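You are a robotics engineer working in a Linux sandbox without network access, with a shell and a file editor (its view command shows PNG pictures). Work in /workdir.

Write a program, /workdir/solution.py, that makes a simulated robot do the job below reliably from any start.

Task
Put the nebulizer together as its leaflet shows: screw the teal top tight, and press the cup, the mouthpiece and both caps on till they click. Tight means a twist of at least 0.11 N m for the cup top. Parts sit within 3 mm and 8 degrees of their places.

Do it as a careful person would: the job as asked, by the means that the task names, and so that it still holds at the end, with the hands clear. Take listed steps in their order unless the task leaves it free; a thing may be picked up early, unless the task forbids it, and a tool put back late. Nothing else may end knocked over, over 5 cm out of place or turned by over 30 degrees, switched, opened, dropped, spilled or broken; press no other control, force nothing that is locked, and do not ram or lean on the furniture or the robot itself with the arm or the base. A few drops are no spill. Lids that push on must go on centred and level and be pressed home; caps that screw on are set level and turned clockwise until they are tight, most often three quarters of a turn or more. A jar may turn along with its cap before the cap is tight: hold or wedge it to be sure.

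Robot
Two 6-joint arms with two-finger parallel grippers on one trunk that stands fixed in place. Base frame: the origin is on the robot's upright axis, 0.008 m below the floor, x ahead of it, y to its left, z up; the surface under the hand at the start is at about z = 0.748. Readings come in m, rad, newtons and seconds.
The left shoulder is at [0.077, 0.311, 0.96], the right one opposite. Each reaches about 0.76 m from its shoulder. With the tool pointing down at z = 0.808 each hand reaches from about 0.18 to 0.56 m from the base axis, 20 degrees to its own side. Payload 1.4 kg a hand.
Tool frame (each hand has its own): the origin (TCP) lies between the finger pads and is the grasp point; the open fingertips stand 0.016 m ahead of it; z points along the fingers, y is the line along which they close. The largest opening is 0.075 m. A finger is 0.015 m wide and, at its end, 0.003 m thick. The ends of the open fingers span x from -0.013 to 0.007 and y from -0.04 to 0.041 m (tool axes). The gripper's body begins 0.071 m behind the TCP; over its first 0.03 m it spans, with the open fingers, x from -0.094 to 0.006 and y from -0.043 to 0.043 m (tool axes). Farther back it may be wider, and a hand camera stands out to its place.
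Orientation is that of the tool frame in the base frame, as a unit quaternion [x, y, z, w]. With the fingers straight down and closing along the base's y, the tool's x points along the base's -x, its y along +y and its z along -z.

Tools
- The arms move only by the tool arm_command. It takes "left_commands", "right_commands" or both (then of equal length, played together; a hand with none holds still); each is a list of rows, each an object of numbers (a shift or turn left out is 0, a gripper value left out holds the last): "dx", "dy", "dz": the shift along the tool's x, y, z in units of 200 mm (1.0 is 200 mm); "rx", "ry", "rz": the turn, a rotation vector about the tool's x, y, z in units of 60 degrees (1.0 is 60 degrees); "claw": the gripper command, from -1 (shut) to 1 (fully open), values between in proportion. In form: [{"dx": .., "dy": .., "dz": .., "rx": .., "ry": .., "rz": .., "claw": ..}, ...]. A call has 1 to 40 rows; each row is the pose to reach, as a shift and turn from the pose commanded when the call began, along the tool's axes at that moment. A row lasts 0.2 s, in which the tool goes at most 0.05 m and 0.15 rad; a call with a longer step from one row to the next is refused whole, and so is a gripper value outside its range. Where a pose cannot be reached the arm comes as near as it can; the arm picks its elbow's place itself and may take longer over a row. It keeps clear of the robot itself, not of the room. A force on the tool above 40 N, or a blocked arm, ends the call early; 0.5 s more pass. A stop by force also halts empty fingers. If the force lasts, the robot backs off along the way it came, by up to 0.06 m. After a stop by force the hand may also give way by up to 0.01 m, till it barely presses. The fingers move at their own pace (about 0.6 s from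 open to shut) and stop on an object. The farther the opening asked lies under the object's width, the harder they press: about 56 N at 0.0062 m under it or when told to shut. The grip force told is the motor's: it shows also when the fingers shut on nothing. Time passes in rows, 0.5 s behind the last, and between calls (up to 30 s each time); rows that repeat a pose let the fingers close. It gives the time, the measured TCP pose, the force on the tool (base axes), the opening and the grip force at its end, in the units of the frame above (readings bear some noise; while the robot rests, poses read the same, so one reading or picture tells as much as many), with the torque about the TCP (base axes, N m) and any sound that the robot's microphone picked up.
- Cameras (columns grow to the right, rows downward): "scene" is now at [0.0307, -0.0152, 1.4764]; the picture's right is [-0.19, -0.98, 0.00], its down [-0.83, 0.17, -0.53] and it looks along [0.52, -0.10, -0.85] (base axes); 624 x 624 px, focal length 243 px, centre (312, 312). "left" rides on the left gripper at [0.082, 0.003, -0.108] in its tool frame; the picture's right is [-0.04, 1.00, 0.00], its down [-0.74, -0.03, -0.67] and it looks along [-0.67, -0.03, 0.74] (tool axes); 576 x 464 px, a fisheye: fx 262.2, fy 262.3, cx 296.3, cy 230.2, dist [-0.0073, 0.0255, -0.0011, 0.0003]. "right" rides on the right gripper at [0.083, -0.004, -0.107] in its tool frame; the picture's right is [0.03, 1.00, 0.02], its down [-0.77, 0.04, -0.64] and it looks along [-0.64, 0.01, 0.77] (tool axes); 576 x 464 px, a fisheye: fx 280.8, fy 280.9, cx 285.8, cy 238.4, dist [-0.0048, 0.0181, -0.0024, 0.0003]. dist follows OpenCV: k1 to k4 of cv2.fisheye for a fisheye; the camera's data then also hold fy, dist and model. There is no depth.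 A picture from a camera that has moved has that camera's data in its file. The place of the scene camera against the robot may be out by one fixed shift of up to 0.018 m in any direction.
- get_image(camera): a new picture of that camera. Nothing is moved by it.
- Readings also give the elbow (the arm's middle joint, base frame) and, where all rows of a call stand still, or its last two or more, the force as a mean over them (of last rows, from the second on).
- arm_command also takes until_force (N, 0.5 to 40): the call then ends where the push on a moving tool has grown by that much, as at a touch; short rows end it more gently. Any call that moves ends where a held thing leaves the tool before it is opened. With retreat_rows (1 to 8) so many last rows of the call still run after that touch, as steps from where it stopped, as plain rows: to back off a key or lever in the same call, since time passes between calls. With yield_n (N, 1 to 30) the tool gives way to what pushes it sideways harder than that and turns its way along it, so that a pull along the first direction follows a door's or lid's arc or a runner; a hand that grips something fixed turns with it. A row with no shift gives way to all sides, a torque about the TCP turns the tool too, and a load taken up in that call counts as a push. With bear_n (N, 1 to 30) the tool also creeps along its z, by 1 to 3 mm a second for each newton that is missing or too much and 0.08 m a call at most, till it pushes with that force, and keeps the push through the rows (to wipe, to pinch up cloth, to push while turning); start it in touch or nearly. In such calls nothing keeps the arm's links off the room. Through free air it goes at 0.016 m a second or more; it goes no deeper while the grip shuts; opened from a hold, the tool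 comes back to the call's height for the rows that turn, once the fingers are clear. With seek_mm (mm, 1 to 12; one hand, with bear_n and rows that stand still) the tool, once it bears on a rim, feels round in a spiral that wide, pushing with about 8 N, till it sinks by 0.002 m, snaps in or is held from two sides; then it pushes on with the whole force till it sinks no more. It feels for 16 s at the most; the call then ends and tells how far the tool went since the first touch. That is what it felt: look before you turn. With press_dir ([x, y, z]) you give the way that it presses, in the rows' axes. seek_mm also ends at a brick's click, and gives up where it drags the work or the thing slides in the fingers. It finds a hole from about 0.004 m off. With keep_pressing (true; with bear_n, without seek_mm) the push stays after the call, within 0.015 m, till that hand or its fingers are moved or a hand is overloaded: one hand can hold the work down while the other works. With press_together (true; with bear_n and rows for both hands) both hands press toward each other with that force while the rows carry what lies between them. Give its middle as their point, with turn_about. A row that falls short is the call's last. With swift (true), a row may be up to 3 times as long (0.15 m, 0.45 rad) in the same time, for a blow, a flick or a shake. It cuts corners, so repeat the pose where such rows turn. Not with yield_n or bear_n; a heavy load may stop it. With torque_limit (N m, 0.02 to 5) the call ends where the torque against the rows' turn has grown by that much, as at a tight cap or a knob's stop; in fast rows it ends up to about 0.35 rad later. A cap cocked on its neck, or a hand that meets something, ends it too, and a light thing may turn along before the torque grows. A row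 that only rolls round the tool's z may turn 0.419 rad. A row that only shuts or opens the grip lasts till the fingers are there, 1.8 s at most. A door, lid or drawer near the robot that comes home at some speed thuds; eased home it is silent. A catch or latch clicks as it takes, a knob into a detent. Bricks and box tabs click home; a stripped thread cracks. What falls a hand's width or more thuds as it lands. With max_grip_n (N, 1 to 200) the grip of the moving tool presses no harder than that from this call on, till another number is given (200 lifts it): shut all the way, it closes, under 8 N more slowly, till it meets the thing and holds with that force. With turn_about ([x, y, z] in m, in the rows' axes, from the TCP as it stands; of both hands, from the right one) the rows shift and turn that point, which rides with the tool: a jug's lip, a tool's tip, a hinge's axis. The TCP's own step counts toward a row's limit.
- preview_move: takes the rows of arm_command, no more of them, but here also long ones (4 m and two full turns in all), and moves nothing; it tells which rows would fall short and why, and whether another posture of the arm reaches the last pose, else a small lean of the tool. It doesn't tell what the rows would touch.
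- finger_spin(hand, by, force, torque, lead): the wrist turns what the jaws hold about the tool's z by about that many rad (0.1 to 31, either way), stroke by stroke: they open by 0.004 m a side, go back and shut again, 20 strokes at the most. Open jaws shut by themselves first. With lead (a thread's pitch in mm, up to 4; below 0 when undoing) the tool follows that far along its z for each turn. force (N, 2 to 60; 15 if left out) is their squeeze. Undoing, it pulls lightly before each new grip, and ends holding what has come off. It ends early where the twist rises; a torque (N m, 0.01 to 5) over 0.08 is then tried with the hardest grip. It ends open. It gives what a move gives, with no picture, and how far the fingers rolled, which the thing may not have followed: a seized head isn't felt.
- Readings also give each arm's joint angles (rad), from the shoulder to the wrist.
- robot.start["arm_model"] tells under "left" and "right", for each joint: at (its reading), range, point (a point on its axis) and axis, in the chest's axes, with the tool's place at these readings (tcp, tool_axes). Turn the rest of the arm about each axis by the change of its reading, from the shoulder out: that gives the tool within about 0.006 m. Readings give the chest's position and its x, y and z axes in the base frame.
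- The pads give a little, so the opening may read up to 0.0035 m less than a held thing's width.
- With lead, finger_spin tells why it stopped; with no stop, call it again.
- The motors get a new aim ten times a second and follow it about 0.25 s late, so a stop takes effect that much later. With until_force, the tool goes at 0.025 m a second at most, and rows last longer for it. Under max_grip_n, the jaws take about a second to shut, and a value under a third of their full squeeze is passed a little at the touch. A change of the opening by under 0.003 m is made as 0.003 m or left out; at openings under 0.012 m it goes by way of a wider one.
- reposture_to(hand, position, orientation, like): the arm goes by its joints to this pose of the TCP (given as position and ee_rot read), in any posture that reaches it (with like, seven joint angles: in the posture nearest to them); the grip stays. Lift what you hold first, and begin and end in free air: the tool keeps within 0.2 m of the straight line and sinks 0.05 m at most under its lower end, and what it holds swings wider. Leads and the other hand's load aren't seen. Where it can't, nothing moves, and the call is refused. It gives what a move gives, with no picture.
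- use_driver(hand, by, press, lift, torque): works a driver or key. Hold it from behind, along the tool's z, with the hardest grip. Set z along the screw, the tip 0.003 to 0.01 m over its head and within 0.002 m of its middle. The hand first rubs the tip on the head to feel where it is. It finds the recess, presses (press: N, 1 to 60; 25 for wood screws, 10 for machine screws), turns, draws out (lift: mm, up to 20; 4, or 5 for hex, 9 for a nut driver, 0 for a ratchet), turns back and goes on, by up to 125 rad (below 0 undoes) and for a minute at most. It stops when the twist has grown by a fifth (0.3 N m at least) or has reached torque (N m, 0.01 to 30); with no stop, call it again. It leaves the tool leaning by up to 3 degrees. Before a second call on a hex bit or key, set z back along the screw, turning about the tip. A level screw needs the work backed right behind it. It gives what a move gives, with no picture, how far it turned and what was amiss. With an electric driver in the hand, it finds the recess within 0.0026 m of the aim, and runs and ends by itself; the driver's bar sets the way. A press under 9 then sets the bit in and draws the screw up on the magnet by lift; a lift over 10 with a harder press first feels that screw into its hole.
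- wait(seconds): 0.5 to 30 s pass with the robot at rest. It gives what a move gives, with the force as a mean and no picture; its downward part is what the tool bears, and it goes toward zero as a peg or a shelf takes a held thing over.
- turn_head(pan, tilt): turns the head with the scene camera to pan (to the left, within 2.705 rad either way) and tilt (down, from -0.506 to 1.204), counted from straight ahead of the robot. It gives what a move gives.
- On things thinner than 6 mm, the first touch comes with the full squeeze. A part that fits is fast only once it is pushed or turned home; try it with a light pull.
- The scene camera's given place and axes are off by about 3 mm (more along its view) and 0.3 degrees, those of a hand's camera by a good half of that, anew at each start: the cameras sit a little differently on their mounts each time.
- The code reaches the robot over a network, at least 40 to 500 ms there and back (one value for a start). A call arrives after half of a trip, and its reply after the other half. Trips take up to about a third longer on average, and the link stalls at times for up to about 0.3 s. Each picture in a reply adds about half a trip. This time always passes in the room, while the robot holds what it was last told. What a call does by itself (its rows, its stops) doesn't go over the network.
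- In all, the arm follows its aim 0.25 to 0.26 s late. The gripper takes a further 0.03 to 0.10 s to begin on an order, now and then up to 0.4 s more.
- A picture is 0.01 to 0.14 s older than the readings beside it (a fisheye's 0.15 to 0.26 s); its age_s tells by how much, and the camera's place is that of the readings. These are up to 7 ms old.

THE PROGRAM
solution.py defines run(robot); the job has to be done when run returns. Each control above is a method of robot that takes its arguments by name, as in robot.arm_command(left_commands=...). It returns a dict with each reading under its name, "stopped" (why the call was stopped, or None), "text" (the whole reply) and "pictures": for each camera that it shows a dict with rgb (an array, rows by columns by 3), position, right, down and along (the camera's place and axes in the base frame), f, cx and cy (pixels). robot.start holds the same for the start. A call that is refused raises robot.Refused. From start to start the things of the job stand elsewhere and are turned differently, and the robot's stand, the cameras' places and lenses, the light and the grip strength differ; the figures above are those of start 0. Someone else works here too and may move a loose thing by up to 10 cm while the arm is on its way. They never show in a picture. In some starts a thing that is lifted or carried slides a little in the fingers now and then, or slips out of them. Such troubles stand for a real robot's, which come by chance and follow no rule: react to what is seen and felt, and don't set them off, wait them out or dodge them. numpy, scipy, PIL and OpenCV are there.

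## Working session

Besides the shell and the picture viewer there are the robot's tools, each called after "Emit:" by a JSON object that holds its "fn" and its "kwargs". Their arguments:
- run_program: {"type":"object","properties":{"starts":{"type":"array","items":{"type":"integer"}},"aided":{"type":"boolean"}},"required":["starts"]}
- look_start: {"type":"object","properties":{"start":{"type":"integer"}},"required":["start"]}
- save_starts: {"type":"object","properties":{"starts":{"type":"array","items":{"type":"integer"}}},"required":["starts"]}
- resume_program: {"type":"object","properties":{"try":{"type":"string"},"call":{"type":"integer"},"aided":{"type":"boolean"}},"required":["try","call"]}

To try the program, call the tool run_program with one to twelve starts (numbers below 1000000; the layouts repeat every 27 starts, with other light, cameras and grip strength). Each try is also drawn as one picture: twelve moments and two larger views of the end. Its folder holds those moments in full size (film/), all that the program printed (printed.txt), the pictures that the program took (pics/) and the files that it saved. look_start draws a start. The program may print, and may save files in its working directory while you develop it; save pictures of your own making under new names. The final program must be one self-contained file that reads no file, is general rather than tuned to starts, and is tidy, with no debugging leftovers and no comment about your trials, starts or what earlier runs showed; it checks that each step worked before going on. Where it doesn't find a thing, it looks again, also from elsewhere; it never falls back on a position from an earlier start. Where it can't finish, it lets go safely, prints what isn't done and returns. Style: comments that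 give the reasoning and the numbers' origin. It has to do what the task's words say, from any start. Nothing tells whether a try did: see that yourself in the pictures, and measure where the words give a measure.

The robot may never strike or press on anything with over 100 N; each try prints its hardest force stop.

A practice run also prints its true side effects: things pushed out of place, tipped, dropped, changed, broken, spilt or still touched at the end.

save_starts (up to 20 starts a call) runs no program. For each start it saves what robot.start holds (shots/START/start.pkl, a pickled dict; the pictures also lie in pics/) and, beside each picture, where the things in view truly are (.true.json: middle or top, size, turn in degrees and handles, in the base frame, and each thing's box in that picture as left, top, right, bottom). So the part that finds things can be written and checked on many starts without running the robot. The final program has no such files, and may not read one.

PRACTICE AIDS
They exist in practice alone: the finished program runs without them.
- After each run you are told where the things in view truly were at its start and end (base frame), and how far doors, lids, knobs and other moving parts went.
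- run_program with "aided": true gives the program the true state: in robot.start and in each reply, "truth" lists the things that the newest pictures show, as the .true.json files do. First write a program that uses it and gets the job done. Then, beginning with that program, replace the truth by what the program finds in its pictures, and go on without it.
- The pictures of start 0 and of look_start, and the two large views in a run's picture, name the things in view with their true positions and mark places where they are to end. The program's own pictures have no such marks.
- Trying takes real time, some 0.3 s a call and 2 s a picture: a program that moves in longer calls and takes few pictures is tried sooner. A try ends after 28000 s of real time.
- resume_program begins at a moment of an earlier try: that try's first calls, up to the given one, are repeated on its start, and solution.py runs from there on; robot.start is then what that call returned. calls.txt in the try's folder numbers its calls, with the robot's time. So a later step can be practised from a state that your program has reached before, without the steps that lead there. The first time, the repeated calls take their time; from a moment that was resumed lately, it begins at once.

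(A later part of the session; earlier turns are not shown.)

```bash
cd /workdir; sed -n 330,720p solution.py
```

```text
        tab = turned([(6, kind.height - 5), (6, kind.height)]).reshape(-1, 3)[::3]
        solid.skin = np.vstack([solid.skin, tab * scale * MM])
    return solid


def resting_give(name):
    """How far a fit may move a thing that rests on the table or on a tray."""
    if name in TRAYS:
        return np.array([3, 3, 1, 0.2, 0.2, 3])
    # A tab that faces the camera looks like more of the body, and would draw the fit upward.
    return np.array([3, 3, 0 if KINDS[name].tab else 1, 2, 2, 5])


def squashed_filter(scale, pinch, share):
    """Gripped, the foam is an oval all along: as narrow as the fingers, and a little bulged."""
    oval = pinch[:3, :3] @ np.diag([1.3 - 0.3 * share, share, 1])
    return Solid(turned(KINDS["air filter"].profile) @ oval.T * scale * MM)


def tube(x, y, outer, inner, foot, top):
    return turned([(outer, foot), (outer, top), (inner, top), (inner, top - 2)], x, y)


def tray_solid(scale):
    """The rim. The floor has no edges to show: it counts as an obstacle only."""
    rings = slab(85, 74.6, 12, [(0, 0), (0, 7.5), (2, 7.5)])[:-1] * scale * MM
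    solid = Solid(rings)
    # A fingertip's corner would fit between the loft's own points along the top.
    top = thinned(np.linspace(rings[2:], np.roll(rings[2:], 1, 1), 8).reshape(-1, 3), 1.5 * MM)
    solid.skin = np.vstack([solid.skin, top, box(range(-80, 81, 5), range(-70, 71, 5), [FLOOR]) * scale * MM])
    return solid


def stands_solid(name, scale):
    (*ring, ring_top), (x, y, radius, top) = STANDS[name].values()
    lofts = tube(*ring, FLOOR, ring_top), turned([(radius, FLOOR), (radius, top), (0, top)], x, y)
    return Solid(*(loft * scale * MM for loft in lofts))


def compressor_solid(scale):
    body = [(6.2, 7), (1.8, 8.8), (0, 13.2), (0, 46.3), (1.4, 51.6), (5.2, 55.4), (10.5, 56.8)]
    lofts = (slab(95, 65, 12, body), slab(83.6, 53.4, 13.1, [(0, 56.8), (0, PLATE)]),
             tube(*FILTER_SOCKET, 13.1, 10, PLATE, 74.6), tube(*VIAL_SOCKET, 11, 7.7, PLATE, 75),
             tube(*CUP_SOCKET, 16, 8.6, PLATE, 81))
    return Solid(*(loft * scale * MM for loft in lofts), creases_above=(PLATE + 1) * scale * MM)


# --------------------------------------------------------------- the gripper
# In the tool's axes and in mm, from the robot's description and its own pictures.

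FINGER = ((-50, 7, -74, 22.5), (-13, 7, -27, 7), (15.3, 6, -5.7, 2.6))     # z, front x, back x, thickness
HEEL = ((-27, 7, -13), (-94, 16, -36), (-94, 25, -62), (7, 25, -62), (7, 22, -50))      # x, thickness, z
WIDEST = 0.075


def finger_loft(sign):
    rings = [np.array([(front, 0, z), (front, sign * thick, z), (back, sign * thick, z), (back, 0, z)])[::sign]
             for z, front, back, thick in FINGER]
    return np.array([[rings[0].mean(0)] * 4] + rings + [[rings[-1].mean(0)] * 4]) * MM


def finger_pieces(openings):
    """The room that the fingers take at these openings and between them."""
    pieces = []
    for sign in (1, -1):
        rings = finger_loft(sign)
        heel = np.array([(x, sign * y, z) for x, thick, z in HEEL for y in (0, thick)]) * MM
        pieces += [np.vstack([piece + [0, sign * opening / 2, 0] for opening in openings])
                   for piece in (np.vstack(rings[2:4]), np.vstack([rings[2], heel]))]
    return pieces


def body_pieces():
    """The rail block and the motor behind it."""
    return [box((-96, 7), (-46, 46), (-80, -58)) * MM, np.vstack(turned([(36, -210), (36, -75)], x=-44)[1:, ::4]) * MM]


def camera_pieces(mount):
    """The camera, a 22 mm cube behind its lens, and its stalk."""
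    camera = carry(mount, box((-14, 14), (-14, 14), (-28, 3)) * MM)
    root = box((-10,), (-6, 6), (-128, -110)) * MM
    return [camera, np.vstack([camera.mean(0) + box(*[(-6 * MM, 6 * MM)] * 3), root])]


# ------------------------------------------------------------------ pictures

def sample(image, pixels):
    """Bilinear samples of an image; zero outside of it."""
    count = pixels.size // 2
    rows = np.zeros((count // 256 + 1, 256, 2), np.float32)
    rows.reshape(-1, 2)[:count] = pixels.reshape(-1, 2)
    values = cv2.remap(image, rows, None, cv2.INTER_LINEAR).reshape(rows.size // 2, -1)
    return values[:count].reshape(pixels.shape[:-1] + image.shape[2:])


class Thing:
    """A solid at a place."""

    def __init__(self, name, solid, link):
        self.name, self.solid, self.link = name, solid, link
        self.evidence = 0.0     # how well the pictures that found it showed it

    @property
    def pose(self):
        return self.link.pose

    @property
    def middle(self):
        return carry(self.pose, self.solid.middle)

    def hinge(self, give):
        """Let fits move it about its middle, with this give in the room's axes."""
        pivot = Link(shift(*self.middle), give=give)
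        self.link = Link(inv(pivot.pose) @ self.pose, pivot)
        return pivot

    def fix(self):
        self.link = Link(self.pose)


class View:
    """A picture with its lens and the link of its camera."""

    def __init__(self, picture):
        self.rgb = picture["rgb"]
        self.lab = cv2.GaussianBlur(cv2.cvtColor(self.rgb.astype(np.float32) / 255, cv2.COLOR_RGB2Lab), (0, 0), 0.6)
        axes = Rotation.from_matrix(np.array([picture[k] for k in ("right", "down", "along")]).T)
        self.told = frame(axes.as_matrix(), picture["position"])
        self.link = Link(self.told)
        self.focal = np.array([picture["f"], picture.get("fy", picture["f"])])
        self.centre = np.array([picture["cx"], picture["cy"]])
        self.dist = picture["dist"] if picture.get("model") == "fisheye" else None
        self.smooth = cv2.GaussianBlur(self.rgb.astype(np.float32), (0, 0), 1.0)
        self.grey = np.log([200.0] * 3)
        self.blockers = []
        self.free = np.zeros(self.rgb.shape[:2], np.float32)
        self.free[4:-4, 4:-4] = 1
        if self.dist is not None:
            rows, columns = np.indices(self.free.shape)
            # The fisheye's image circle ends at least 1.1 focal lengths out.
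            self.free *= np.hypot(columns - self.centre[0], rows - self.centre[1]) < 1.07 * self.focal[0]

    def project(self, points):
        local = carry(inv(self.link.pose), points)
        if self.dist is None:
            return local[..., :2] / np.maximum(local[..., 2:], MM) * self.focal + self.centre
        aside = np.hypot(local[..., 0], local[..., 1]) + 1e-12
        # Past 90 degrees the lens's polynomial could fold points back into the picture.
        angle = np.minimum(np.arctan2(aside, local[..., 2]), np.pi / 2)
        bent = angle * np.polyval(np.r_[self.dist[::-1], 1], angle * angle)
        return local[..., :2] * (bent / aside)[..., None] * self.focal + self.centre

    def shows(self, points, others=()):
        """Which points are in the picture and behind neither a hand nor one of the others."""
        seen = sample(self.free, self.project(points)) > 0.99
        eye = self.link.pose[:3, 3]
        sight = unit(points - eye)
        for other, swell in [(other, 0.3 * MM) for other in others if other.name not in TRAYS] + self.blockers:
            back = inv(other.pose)
            to_middle = other.middle - eye
            near = seen & (to_middle @ to_middle - (sight @ to_middle) ** 2 < (other.solid.radius + swell) ** 2)
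            if near.any():
                seen[near] = ~other.solid.hides(carry(back, points[near]), carry(back, eye), swell)
        return seen

    def tints(self, pixels):
        """Log red/green, blue/green and brightness, against this camera's grey."""
        red, green, blue = np.moveaxis(np.log(sample(self.smooth, pixels) + 10) - self.grey, -1, 0)
        return np.stack([red - green, blue - green, (red + green + blue) / 3], -1)


class Outline:
    """What a view should show of a thing's edges, and what it does show there."""

    STEP = 0.25     # px between samples across an edge
    HALF = 3.0      # the Lab contrast that counts as half an edge: a few times the grain

    def __init__(self, view, thing, others=()):
        self.view, self.thing = view, thing
        pose, eye = thing.pose, view.link.pose[:3, 3]
        index, rim = thing.solid.outline(carry(inv(pose), eye))
        points = carry(pose, thing.solid.points[index])
        seen = view.shows(points, [other for other in others if other.name != thing.name])
        sight = unit(points - eye)
        along = thing.solid.along[index] @ pose[:3, :3].T
        pixel = norm(points - eye, axis=1, keepdims=True) / view.focal[0]
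        across = np.cross(sight, along) / pixel
        # Samples under 3 px apart tell less than one measurement each.
        weight = np.minimum(norm(across, axis=1) / 3, 1) * np.where(rim, 1, 0.4)
        outward = (thing.solid.face_a + thing.solid.face_b)[index] @ pose[:3, :3].T
        across = unit(across) * np.where((across * outward).sum(1, keepdims=True) < 0, -1, 1)
        self.share = weight[seen].sum() / (weight.sum() + 1e-9)
        self.rim, self.weight, self.points, self.slope = rim[seen], weight[seen], points[seen], (across / pixel)[seen]
        self.pixels = view.project(self.points)
        self.across = view.project((points + across * pixel)[seen]) - self.pixels
        self.along = unit(view.project((points + along / 10)[seen]) - self.pixels)

    def colours(self, offsets):
        """Lab colours at these distances (px) outside of each sample."""
        line = self.pixels[:, None] + self.across[:, None] * np.asarray(offsets)[:, None]
        return sum(sample(self.view.lab, line + k * self.along[:, None]) for k in (-1.2, 0, 1.2)) / 3

    def edges(self, reach, half=HALF):
        """Offsets up to reach px, and for each sample the strength (0 to 1)
        of the edge that peaks at each offset."""
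        count = int(reach / self.STEP)
        offsets = np.arange(-count - 4, count + 5) * self.STEP
        colours = self.colours(offsets)
        contrast = norm(colours[:, 6:] - colours[:, :-6], axis=2)
        contrast = cv2.GaussianBlur(contrast, (7, 1), 1.5, borderType=cv2.BORDER_REPLICATE)
        inner = contrast[:, 1:-1]
        peak = (inner >= contrast[:, :-2]) & (inner > contrast[:, 2:])
        # Sharpening leaves a weak echo beside a strong edge.
        peak &= inner > 0.4 * cv2.dilate(contrast, np.ones((1, 21)))[:, 1:-1]
        return offsets[4:-4], peak * inner ** 2 / (inner ** 2 + half ** 2) * (0.7 + 0.3 * inner / (inner + 15))

    def nearest(self, reach):
        """The offset and the strength of the likeliest edge at each sample."""
        offsets, strength = self.edges(reach)
        strength = strength * np.exp(-(offsets / reach) ** 2 * 2)
        return offsets[strength.argmax(1)], strength.max(1)

    def support(self):
        """How well edges back the outline: about 0.1 on a bare top, 0.6 on the thing."""
        return float(self.nearest(2.0)[1] @ self.weight / self.weight.sum()) if self.weight.sum() > 2 else 0.0

    def salience(self):
        """By how much the outline has more edges than lines 4 and 7 px beside it.
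        Print and clutter have edges everywhere, and score about nothing."""
        offsets, strength = self.edges(9, self.HALF / 2)
        on, *beside = (self.weight @ (strength * np.exp(-(offsets - at) ** 2 / 2)).max(1) for at in (0, -7, -4, 4, 7))
        return (on - np.mean(beside)) / (self.weight.sum() + 2)

    def jacobian(self, links):
        """The px that each sample moves across its edge per unit of each link's give."""
        blocks = []
        for link in links:
            sign = self.thing.link.hangs_on(link) - self.view.link.hangs_on(link)
            pose = link.pose
            lever = np.cross(self.points - pose[:3, 3], self.slope)
            blocks.append(sign * np.c_[self.slope @ pose[:3, :3], lever @ pose[:3, :3]] * link.give)
        return np.hstack(blocks)


def outlines(views, things, others):
    found = (Outline(view, thing, others) for view in views for thing in things)
    return [outline for outline in found if len(outline.points) > 2]


def snap(link, views, things, others, reach=12):
    """Move a link to where the things' outlines meet the most edges. Trying
    many moves at once avoids being caught by the nearest wrong edge."""
    lines = outlines(views, things, others)
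    if not lines:
        return
    jacobian = np.vstack([line.jacobian([link]) for line in lines]) / Outline.STEP
    strength = np.vstack([line.edges(reach)[1] * line.weight[:, None] for line in lines]).astype(np.float32)
    strength = np.pad(strength, ((0, 0), (12, 12)))
    rows, last = np.arange(len(strength)), strength.shape[1] - 1
    draws = np.random.default_rng(0)
    moves = np.zeros((1, 6))
    for spread, blur in ((1.3, 1.5), (0.4, 1.0), (0.15, 0.7), (0.06, 0.7)):
        bell = np.exp(-0.5 * (np.arange(-11, 12) * Outline.STEP / blur) ** 2)
        field = np.max([np.roll(strength, k - 11, 1) * b for k, b in enumerate(bell)], 0)
        moves = np.r_[moves, np.resize(moves, (1000, 6)) + spread * draws.normal(size=(1000, 6)) * (link.give > 0)]
        columns = np.clip(moves @ jacobian.T + last / 2 + 0.5, 0, last).astype(int)
        score = field[rows, columns].sum(1) - 0.5 * ((moves + link.moved) ** 2).sum(1)
        moves = moves[np.argsort(-score)[:12]]
    link.moved = link.moved + moves[0]


def refine(links, views, things, others, reaches=(3.0, 2.0, 1.5)):
    """Least squares of the links on the nearest edges. Returns what the edges
    alone tell about the links, as an information matrix in units of give."""
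    size = 6 * len(links)
    for reach in reaches:
        information, pull = np.zeros((size, size)), -np.concatenate([link.moved for link in links])
        for line in outlines(views, things, others):
            offset, strength = line.nearest(reach)
            jacobian = line.jacobian(links)
            weighted = jacobian.T * (line.weight * strength)
            information += weighted @ jacobian
            pull += weighted @ offset
        step = np.linalg.solve(information + np.eye(size), pull)
        for link, part in zip(links, step.reshape(-1, 6)):
            link.moved = link.moved + part
    return information


def follow(link, views, thing, others, reach=12):
    """Snap and refine a thing's link. An outline changes its form as the thing
    turns, so where it is free to turn the fit starts from several turns."""
    turns = [2 * sign * np.eye(6)[k] for k in range(3, 6) for sign in (1, -1) if link.give[k] > 3.5 * DEG]
    fits = []
    for start in [np.zeros(6)] + turns:
        link.moved = start
        snap(link, views, [thing], others, reach)
        refine([link], views, [thing], others)
        support = sum(line.support() for line in outlines(views, [thing], others)) / len(views)
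        fits.append((support - 0.003 * link.moved @ link.moved, link.moved))
    link.moved = max(fits, key=lambda fit: fit[0])[1]


def grid(centre, span, step):
    """A square of places: rows run along x, columns along y."""
    line = np.arange(-int(span / step), int(span / step) + 1) * step
    return np.stack(np.meshgrid(centre[0] + line, centre[1] + line, indexing="ij"), -1)


def at_height(places, height):
    return np.concatenate([places, np.full(places.shape[:-1] + (1,), height)], -1)


class EdgeMap:
    """A view laid onto a level plane, as the strength of edges in 12 directions.
    There, every edge of a solid moves in proportion to the solid."""

    HIDDEN = 0.2    # what an unseen edge counts: more than clutter, less than a match

    def __init__(self, view, centre, span, level, step, others):
        self.eye, self.level, self.step = view.link.pose[:3, 3], level, step
        points = at_height(grid(centre, span, step), level)
        self.corner, self.size = points[0, 0, :2], len(points)
        coarse = points[::4, ::4]
        seen = view.shows(coarse.reshape(-1, 3), others).reshape(coarse.shape[:2]).astype(np.float32)
        seen = cv2.resize(seen, points.shape[:2]) > 0.99
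        image = cv2.GaussianBlur(sample(view.lab, view.project(points)), (0, 0), 1.0)
        dx, dy = (cv2.Sobel(image, -1, *way, scale=1 / 8) for way in ((0, 1), (1, 0)))
        xx, xy, yy = (cv2.GaussianBlur((a * b).sum(2), (0, 0), 0.8) for a, b in ((dx, dx), (dx, dy), (dy, dy)))
        double = np.arange(12, dtype=np.float32)[:, None, None] * np.float32(np.pi / 6)
        # Half a Lab unit to the cell counts as half an edge: the clear cup on a tray shows little more.
        agreement = ((yy - xx) * np.cos(double) - 2 * xy * np.sin(double)) / (xx + yy + 0.2)
        self.field = np.where(seen, np.maximum(agreement, -0.3), np.float32(self.HIDDEN)).ravel()

    def score(self, solid, rest, places):
        """How well the solid's outline meets edges at each of some close places."""
        middle = np.r_[places.mean(0), 0]
        index, rim = solid.outline(carry(inv(rest), self.eye - middle))
        rays = carry(rest, solid.points[index]) + middle - self.eye
        along = solid.along[index] @ rest[:3, :3].T
        length = np.cumsum(norm(np.cross(unit(rays), along), axis=1) * np.where(rim, 1, 0.4))
        chosen = np.searchsorted(length, (np.arange(48) + 0.5) / 48 * length[-1])
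        rays, along = rays[chosen], along[chosen]
        along = along - rays * along[:, 2:] / rays[:, 2:]
        cell = np.round(bearing(along.T) * 12 / np.pi).astype(int) % 12
        spread = (self.level - self.eye[2]) / rays[:, 2] / self.step
        for axis in (0, 1):
            at = ((places[:, axis, None] - middle[axis] + rays[:, axis]) * spread
                  + (self.eye[axis] - self.corner[axis]) / self.step + 0.5)
            cell = cell * self.size + np.clip(at, 0, self.size - 1).astype(int)
        return self.field[cell].mean(1)


def likeness(tints, colour):
    """0 to 1. Shade and glare change brightness and saturation much, hue little."""
    hue = np.array(colour[:2])
    miss = tints[..., :2] - hue
    paler = miss @ unit(hue)
    strong = norm(hue)
    return np.exp(-0.5 * ((paler / (0.07 + 0.35 * strong)) ** 2
                          + np.maximum((miss ** 2).sum(-1) - paler ** 2, 0) / (0.07 + 0.12 * strong) ** 2
                          + ((tints[..., 2] - colour[2]) / 0.35) ** 2))


def search(solid, colour, rests, views, centre, span, step, others, keep=6):
    """The likeliest poses of a solid: one of the rests, shifted to near the centre."""
    level = np.mean([carry(rest, solid.middle)[2] for rest in rests])
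    places = grid(centre, span, step).reshape(-1, 2)
    points = at_height(places, level)
    if colour:
        seen = np.array([view.shows(points, others) for view in views])
        alike = np.array([likeness(view.tints(view.project(points)), colour) > 0.03 for view in views])
        places = places[2 * (seen & alike).sum(0) >= np.maximum(seen.sum(0), 1)]
    if not len(places):
        return []
    low, high = places.min(0), places.max(0)
    maps = [EdgeMap(view, (low + high) / 2, (high - low).max() / 2 + solid.radius + 0.06, level, step / 2, others)
            for view in views]
    tile = np.unique((places - low) // (30 * step), axis=0, return_inverse=True)[1].ravel()
    found = []
    for close in (places[tile == k] for k in range(tile.max() + 1)):
        # The outskirts count less: there is clutter, and it is seen at a slant.
        remoteness = np.maximum(norm(close - centre, axis=1) / span - 2 / 3, 0) / 2
        for rest in rests:
            score = np.mean([edges.score(solid, rest, close) for edges in maps], 0) - remoteness
            for _ in range(2):
                best = close[score.argmax()]
                found.append((score.max(), shift(*best) @ rest))
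                score[norm(close - best, axis=1) < 6 * step] = -9
    poses = []
    for _, pose in sorted(found, key=lambda pair: -pair[0]):
```

```bash
cd /workdir; cp solution.py dev/solution_045.py; rm -rf /tmp/src_045; cp -r src /tmp/src_045; md5sum solution.py
```

```text
0c591e46975f062ec0d2f9f8807d670d  solution.py
```

Emit:
{"fn": "run_program", "kwargs": {"starts": [270,271,272,273,274,275,276,277,278]}}

```text
start 270: the program ran to its end; ended at 824 s after 584 calls; force stops 0; side effects: none; picture: runs/045_start270/film.png
truly, at the start (base frame, m): nebulizer compressor middle [0.518, -0.033, 0.786], turned -111.0 degrees; air filter middle [0.499, 0.211, 0.764], turned 72.0 degrees; saline vial middle [0.566, 0.278, 0.775], turned 14.0 degrees; mist baffle middle [0.572, 0.175, 0.773], turned 88.0 degrees; filter cap middle [0.487, 0.273, 0.766], turned 80.0 degrees; medicine cup middle [0.42, -0.24, 0.771], turned -27.0 degrees; cup top middle [0.429, -0.293, 0.771], turned -159.0 degrees; mouthpiece middle [0.502, -0.264, 0.775], turned -178.0 degrees; valve cap middle [0.488, -0.187, 0.759], turned 169.0 degrees; nebulizer cup tray middle [0.465, -0.247, 0.757], turned -88.0 degrees
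truly, at the end (base frame, m): nebulizer compressor middle [0.518, -0.033, 0.786], turned -111.0 degrees; saline vial middle [0.512, 0.026, 0.829], turned -3.0 degrees; mist baffle middle [0.509, -0.077, 0.851], turned 69.0 degrees; filter cap middle [0.559, 0.008, 0.82], turned 57.0 degrees; medicine cup middle [0.509, -0.078, 0.835], turned -66.0 degrees; cup top middle [0.509, -0.078, 0.872], turned -48.0 degrees; mouthpiece middle [0.49, -0.071, 0.902], turned -108.0 degrees; valve cap middle [0.509, -0.078, 0.925], turned 102.0 degrees; nebulizer cup tray middle [0.461, -0.246, 0.757], turned -88.0 degrees; nebulizer filter tray middle [0.528, 0.222, 0.756], turned -95.0 degrees
The nebulizer is assembled.

start 271: the program ran to its end; ended at 1018 s after 635 calls; force stops 0; side effects: none; picture: runs/045_start271/film.png
truly, at the start (base frame, m): nebulizer compressor middle [0.548, -0.08, 0.784], turned -112.0 degrees; air filter middle [0.527, 0.138, 0.761], turned -22.0 degrees; saline vial middle [0.592, 0.158, 0.773], turned -138.0 degrees; mist baffle middle [0.587, 0.093, 0.771], turned 171.0 degrees; filter cap middle [0.523, 0.207, 0.764], turned 100.0 degrees; medicine cup middle [0.434, -0.25, 0.768], turned 108.0 degrees; cup top middle [0.423, -0.409, 0.765], turned 31.0 degrees; mouthpiece middle [0.492, -0.294, 0.773], turned 152.0 degrees; valve cap middle [0.516, -0.212, 0.757], turned 74.0 degrees; nebulizer cup tray middle [0.47, -0.26, 0.755], turned -118.0 degrees
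truly, at the end (base frame, m): nebulizer compressor middle [0.548, -0.08, 0.784], turned -112.0 degrees; saline vial middle [0.543, -0.021, 0.827], turned -160.0 degrees; mist baffle middle [0.539, -0.126, 0.85], turned 180.0 degrees; filter cap middle [0.591, -0.04, 0.819], turned 92.0 degrees; medicine cup middle [0.538, -0.125, 0.834], turned 174.0 degrees; cup top middle [0.538, -0.125, 0.871], turned 42.0 degrees; mouthpiece middle [0.52, -0.118, 0.901], turned -112.0 degrees; valve cap middle [0.539, -0.125, 0.924], turned 24.0 degrees; nebulizer cup tray middle [0.468, -0.26, 0.755], turned -119.0 degrees; nebulizer filter tray middle [0.56, 0.162, 0.754], turned -107.0 degrees
The nebulizer is assembled.

start 272: the program ran to its end; ended at 925 s after 609 calls; force stops 0; side effects: none; picture: runs/045_start272/film.png
truly, at the start (base frame, m): nebulizer compressor middle [0.535, 0.073, 0.778], turned -86.0 degrees; air filter middle [0.432, 0.266, 0.754], turned -81.0 degrees; saline vial middle [0.468, 0.358, 0.766], turned 97.0 degrees; mist baffle middle [0.477, 0.291, 0.764], turned -109.0 degrees; filter cap middle [0.432, 0.339, 0.757], turned 144.0 degrees; medicine cup middle [0.526, -0.089, 0.77], turned 178.0 degrees; cup top middle [0.522, -0.158, 0.762], turned -110.0 degrees; mouthpiece middle [0.597, -0.152, 0.766], turned 179.0 degrees; valve cap middle [0.611, -0.09, 0.749], turned -168.0 degrees; nebulizer filter tray middle [0.462, 0.313, 0.746], turned -81.0 degrees
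truly, at the end (base frame, m): nebulizer compressor middle [0.535, 0.073, 0.778], turned -86.0 degrees; saline vial middle [0.503, 0.126, 0.823], turned 73.0 degrees; mist baffle middle [0.547, 0.026, 0.847], turned -135.0 degrees; filter cap middle [0.557, 0.131, 0.814], turned 120.0 degrees; medicine cup middle [0.547, 0.025, 0.83], turned -176.0 degrees; cup top middle [0.547, 0.025, 0.87], turned 151.0 degrees; mouthpiece middle [0.525, 0.023, 0.901], turned -84.0 degrees; valve cap middle [0.546, 0.025, 0.926], turned -133.0 degrees; nebulizer filter tray middle [0.461, 0.313, 0.746], turned -81.0 degrees
The nebulizer is assembled.

start 273: the program ran to its end; ended at 855 s after 593 calls; force stops 0; side effects: none; picture: runs/045_start273/film.png
truly, at the start (base frame, m): nebulizer compressor middle [0.596, -0.12, 0.776], turned -113.0 degrees; air filter middle [0.548, 0.088, 0.752], turned -92.0 degrees; saline vial middle [0.625, 0.172, 0.764], turned -174.0 degrees; mist baffle middle [0.637, 0.134, 0.762], turned 45.0 degrees; filter cap middle [0.55, 0.163, 0.755], turned 62.0 degrees; medicine cup middle [0.488, -0.294, 0.768], turned -145.0 degrees; cup top middle [0.478, -0.379, 0.76], turned -42.0 degrees; mouthpiece middle [0.56, -0.361, 0.764], turned 178.0 degrees; valve cap middle [0.559, -0.273, 0.747], turned 112.0 degrees; nebulizer cup tray middle [0.521, -0.339, 0.745], turned -92.0 degrees
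truly, at the end (base frame, m): nebulizer compressor middle [0.596, -0.12, 0.776], turned -113.0 degrees; saline vial middle [0.592, -0.056, 0.823], turned 177.0 degrees; mist baffle middle [0.584, -0.169, 0.848], turned 52.0 degrees; filter cap middle [0.643, -0.077, 0.814], turned 38.0 degrees; medicine cup middle [0.584, -0.169, 0.831], turned -134.0 degrees; cup top middle [0.584, -0.169, 0.871], turned -25.0 degrees; mouthpiece middle [0.564, -0.161, 0.903], turned -113.0 degrees; valve cap middle [0.584, -0.169, 0.929], turned 61.0 degrees; nebulizer cup tray middle [0.515, -0.338, 0.745], turned -92.0 degrees
The nebulizer is assembled.

start 274: the program ran to its end; ended at 1075 s after 629 calls; force stops 0; side effects: none; picture: runs/045_start274/film.png
truly, at the start (base frame, m): nebulizer compressor middle [0.557, 0.043, 0.785], turned -88.0 degrees; air filter middle [0.456, 0.204, 0.763], turned 94.0 degrees; saline vial middle [0.52, 0.24, 0.774], turned 52.0 degrees; mist baffle middle [0.533, 0.177, 0.772], turned -77.0 degrees; filter cap middle [0.494, 0.282, 0.766], turned 145.0 degrees; medicine cup middle [0.531, -0.24, 0.77], turned 103.0 degrees; cup top middle [0.543, -0.343, 0.767], turned 108.0 degrees; mouthpiece middle [0.572, -0.198, 0.774], turned -158.0 degrees; valve cap middle [0.538, -0.144, 0.758], turned 95.0 degrees; nebulizer cup tray middle [0.531, -0.194, 0.757], turned -68.0 degrees; nebulizer filter tray middle [0.505, 0.241, 0.755], turned -85.0 degrees
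truly, at the end (base frame, m): nebulizer compressor middle [0.557, 0.043, 0.785], turned -88.0 degrees; saline vial middle [0.529, 0.096, 0.829], turned 40.0 degrees; mist baffle middle [0.567, -0.002, 0.853], turned -107.0 degrees; filter cap middle [0.58, 0.098, 0.821], turned 116.0 degrees; medicine cup middle [0.567, -0.003, 0.836], turned -90.0 degrees; cup top middle [0.567, -0.003, 0.874], turned -158.0 degrees; mouthpiece middle [0.547, -0.003, 0.904], turned -90.0 degrees; valve cap middle [0.567, -0.003, 0.928], turned 95.0 degrees; nebulizer filter tray middle [0.505, 0.241, 0.755], turned -85.0 degrees; nebulizer cup tray middle [0.53, -0.193, 0.757], turned -69.0 degrees
The nebulizer is assembled.

start 275: the program ran to its end; ended at 1086 s after 724 calls; force stops 0; side effects: none; picture: runs/045_start275/film.png
truly, at the start (base frame, m): nebulizer compressor middle [0.551, -0.011, 0.771], turned -89.0 degrees; air filter middle [0.44, 0.179, 0.748], turned -72.0 degrees; saline vial middle [0.445, 0.247, 0.76], turned 65.0 degrees; mist baffle middle [0.483, 0.19, 0.758], turned 110.0 degrees; filter cap middle [0.416, 0.277, 0.751], turned 5.0 degrees; medicine cup middle [0.52, -0.179, 0.764], turned -137.0 degrees; cup top middle [0.565, -0.333, 0.752], turned -76.0 degrees; mouthpiece middle [0.586, -0.208, 0.749], turned -177.0 degrees; valve cap middle [0.592, -0.139, 0.744], turned 167.0 degrees; nebulizer filter tray middle [0.461, 0.228, 0.741], turned -72.0 degrees
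truly, at the end (base frame, m): nebulizer compressor middle [0.551, -0.011, 0.771], turned -89.0 degrees; saline vial middle [0.523, 0.042, 0.815], turned 65.0 degrees; mist baffle middle [0.56, -0.058, 0.838], turned 97.0 degrees; filter cap middle [0.575, 0.043, 0.806], turned -23.0 degrees; medicine cup middle [0.56, -0.057, 0.822], turned -120.0 degrees; cup top middle [0.56, -0.057, 0.859], turned 68.0 degrees; mouthpiece middle [0.54, -0.058, 0.889], turned -87.0 degrees; valve cap middle [0.56, -0.057, 0.913], turned -178.0 degrees; nebulizer filter tray middle [0.461, 0.228, 0.741], turned -72.0 degrees; nebulizer cup tray middle [0.557, -0.212, 0.742], turned -77.0 degrees; grey wash basket middle [0.674, 0.519, 0.783], turned -76.0 degrees
The nebulizer is assembled.

start 276: the program ran to its end; ended at 909 s after 599 calls; force stops 0; side effects: none; picture: runs/045_start276/film.png
truly, at the start (base frame, m): nebulizer compressor middle [0.528, 0.075, 0.776], turned -87.0 degrees; air filter middle [0.388, 0.26, 0.754], turned -30.0 degrees; saline vial middle [0.462, 0.388, 0.765], turned -152.0 degrees; mist baffle middle [0.473, 0.27, 0.763], turned -76.0 degrees; filter cap middle [0.386, 0.367, 0.757], turned -14.0 degrees; medicine cup middle [0.506, -0.092, 0.769], turned -95.0 degrees; cup top middle [0.565, -0.271, 0.758], turned -179.0 degrees; mouthpiece middle [0.57, -0.157, 0.765], turned 175.0 degrees; valve cap middle [0.567, -0.092, 0.749], turned -163.0 degrees; nebulizer filter tray middle [0.431, 0.316, 0.746], turned -81.0 degrees
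truly, at the end (base frame, m): nebulizer compressor middle [0.528, 0.075, 0.776], turned -87.0 degrees; saline vial middle [0.499, 0.126, 0.82], turned 168.0 degrees; mist baffle middle [0.538, 0.029, 0.843], turned -118.0 degrees; filter cap middle [0.551, 0.129, 0.811], turned -39.0 degrees; medicine cup middle [0.538, 0.029, 0.827], turned -92.0 degrees; cup top middle [0.538, 0.029, 0.864], turned -148.0 degrees; mouthpiece middle [0.518, 0.028, 0.894], turned -88.0 degrees; valve cap middle [0.538, 0.029, 0.918], turned -132.0 degrees; nebulizer filter tray middle [0.431, 0.316, 0.746], turned -81.0 degrees; nebulizer cup tray middle [0.534, -0.135, 0.748], turned -94.0 degrees; grey wash basket middle [0.627, 0.619, 0.796], turned -75.0 degrees
The nebulizer is assembled.

start 277: the program ran to its end; ended at 1097 s after 644 calls; force stops 0; side effects: none; picture: runs/045_start277/film.png
truly, at the start (base frame, m): nebulizer compressor middle [0.503, -0.004, 0.789], turned -82.0 degrees; air filter middle [0.428, 0.236, 0.766], turned -142.0 degrees; saline vial middle [0.514, 0.27, 0.778], turned 85.0 degrees; mist baffle middle [0.491, 0.202, 0.776], turned -53.0 degrees; filter cap middle [0.477, 0.282, 0.769], turned 114.0 degrees; medicine cup middle [0.456, -0.196, 0.781], turned 88.0 degrees; cup top middle [0.48, -0.256, 0.774], turned 83.0 degrees; mouthpiece middle [0.55, -0.239, 0.767], turned -92.0 degrees; valve cap middle [0.563, -0.158, 0.761], turned 131.0 degrees; nebulizer filter tray middle [0.473, 0.234, 0.759], turned -97.0 degrees; nebulizer cup tray middle [0.517, -0.229, 0.76], turned -84.0 degrees
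truly, at the end (base frame, m): nebulizer compressor middle [0.503, -0.004, 0.789], turned -82.0 degrees; saline vial middle [0.469, 0.046, 0.834], turned 49.0 degrees; mist baffle middle [0.517, -0.05, 0.857], turned -75.0 degrees; filter cap middle [0.521, 0.054, 0.825], turned 76.0 degrees; medicine cup middle [0.517, -0.05, 0.841], turned 97.0 degrees; cup top middle [0.517, -0.05, 0.879], turned 165.0 degrees; mouthpiece middle [0.497, -0.053, 0.91], turned -81.0 degrees; valve cap middle [0.518, -0.05, 0.934], turned 64.0 degrees; nebulizer filter tray middle [0.47, 0.234, 0.759], turned -96.0 degrees; nebulizer cup tray middle [0.517, -0.229, 0.76], turned -84.0 degrees
The nebulizer is assembled.

start 278: the program ran to its end; ended at 805 s after 573 calls; force stops 0; side effects: none; picture: runs/045_start278/film.png
truly, at the start (base frame, m): nebulizer compressor middle [0.56, -0.17, 0.785], turned -94.0 degrees; air filter middle [0.507, 0.022, 0.761], turned -99.0 degrees; saline vial middle [0.616, 0.105, 0.773], turned -36.0 degrees; mist baffle middle [0.573, 0.053, 0.771], turned 67.0 degrees; filter cap middle [0.507, 0.107, 0.764], turned 11.0 degrees; medicine cup middle [0.45, -0.334, 0.777], turned 38.0 degrees; cup top middle [0.419, -0.398, 0.769], turned -134.0 degrees; mouthpiece middle [0.503, -0.414, 0.773], turned 164.0 degrees; valve cap middle [0.501, -0.325, 0.756], turned 156.0 degrees; nebulizer cup tray middle [0.471, -0.385, 0.755], turned -106.0 degrees
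truly, at the end (base frame, m): nebulizer compressor middle [0.56, -0.171, 0.785], turned -94.0 degrees; saline vial middle [0.536, -0.112, 0.831], turned -71.0 degrees; mist baffle middle [0.564, -0.22, 0.855], turned 46.0 degrees; filter cap middle [0.59, -0.116, 0.822], turned -22.0 degrees; medicine cup middle [0.565, -0.219, 0.838], turned 53.0 degrees; cup top middle [0.565, -0.219, 0.877], turned 179.0 degrees; mouthpiece middle [0.544, -0.218, 0.909], turned -92.0 degrees; valve cap middle [0.565, -0.219, 0.934], turned 92.0 degrees; nebulizer cup tray middle [0.466, -0.384, 0.755], turned -105.0 degrees
The nebulizer is assembled.
```

```bash
cd /workdir; md5sum solution.py; ls runs/045_start270; head -5 runs/045_start270/calls.txt; for d in runs/045_*; do echo "$d snap=$(grep -c snap $d/calls.txt) torque=$(grep -ci 'torque' $d/calls.txt) thud=$(grep -c thud $d/calls.txt) crack=$(grep -c crack $d/calls.txt) :: $(tr '\n' ';' < $d/printed.txt | cut -c1-400)"; done; cat dev/ends.py; python3 dev/ends.py 45
```

```text
0c591e46975f062ec0d2f9f8807d670d  solution.py
calls.txt
film
film.png
pics
printed.txt
solution.py
1 1.1 s reposture_to
2 1.2 s get_image
3 2.1 s reposture_to
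4 2.2 s get_image
5 3.4 s turn_head
runs/045_start270 snap=0 torque=0 thud=0 crack=0 :: The nebulizer is assembled.;
runs/045_start271 snap=0 torque=0 thud=0 crack=0 :: The nebulizer is assembled.;
runs/045_start272 snap=0 torque=0 thud=0 crack=0 :: The nebulizer is assembled.;
runs/045_start273 snap=0 torque=0 thud=0 crack=0 :: The nebulizer is assembled.;
runs/045_start274 snap=0 torque=0 thud=0 crack=0 :: The nebulizer is assembled.;
runs/045_start275 snap=0 torque=0 thud=0 crack=0 :: The nebulizer is assembled.;
runs/045_start276 snap=0 torque=0 thud=0 crack=0 :: The nebulizer is assembled.;
runs/045_start277 snap=0 torque=0 thud=0 crack=0 :: The nebulizer is assembled.;
runs/045_start278 snap=0 torque=0 thud=0 crack=0 :: The nebulizer is assembled.;
import sys,glob,cv2,numpy as np,re
ims=[];ls=[]
for d in sorted(glob.glob('/workdir/runs/%03d_*'%int(sys.argv[1]))):
    P=sorted(glob.glob(d+'/pics/*_right.png'),key=lambda f:int(re.findall(r'(\d+)_right',f)[0]))
    if not P: continue
    im=cv2.imread(P[-1])[::-1,::-1][40:440,110:470].copy();cv2.putText(im,d.split('start')[1],(3,16),0,.6,(0,0,255),2);ims.append(im)
    s=cv2.imread(sorted(glob.glob(d+'/pics/*_scene.png'))[-1])[195:320,200:430];s=cv2.resize(s,None,fx=2.6,fy=2.6,interpolation=cv2.INTER_CUBIC);cv2.putText(s,d.split('start')[1],(3,16),0,.6,(0,0,255),2);ls.append(s)
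for name,L,c in(('a',ims,5 if len(ims)<11 else 4),('b',ls,3)):
    L+=[L[0]*0]*(-len(L)%c);cv2.imwrite(f'/tmp/{name}.png',np.vstack([np.hstack(L[i:i+c]) for i in range(0,len(L),c)]))
```

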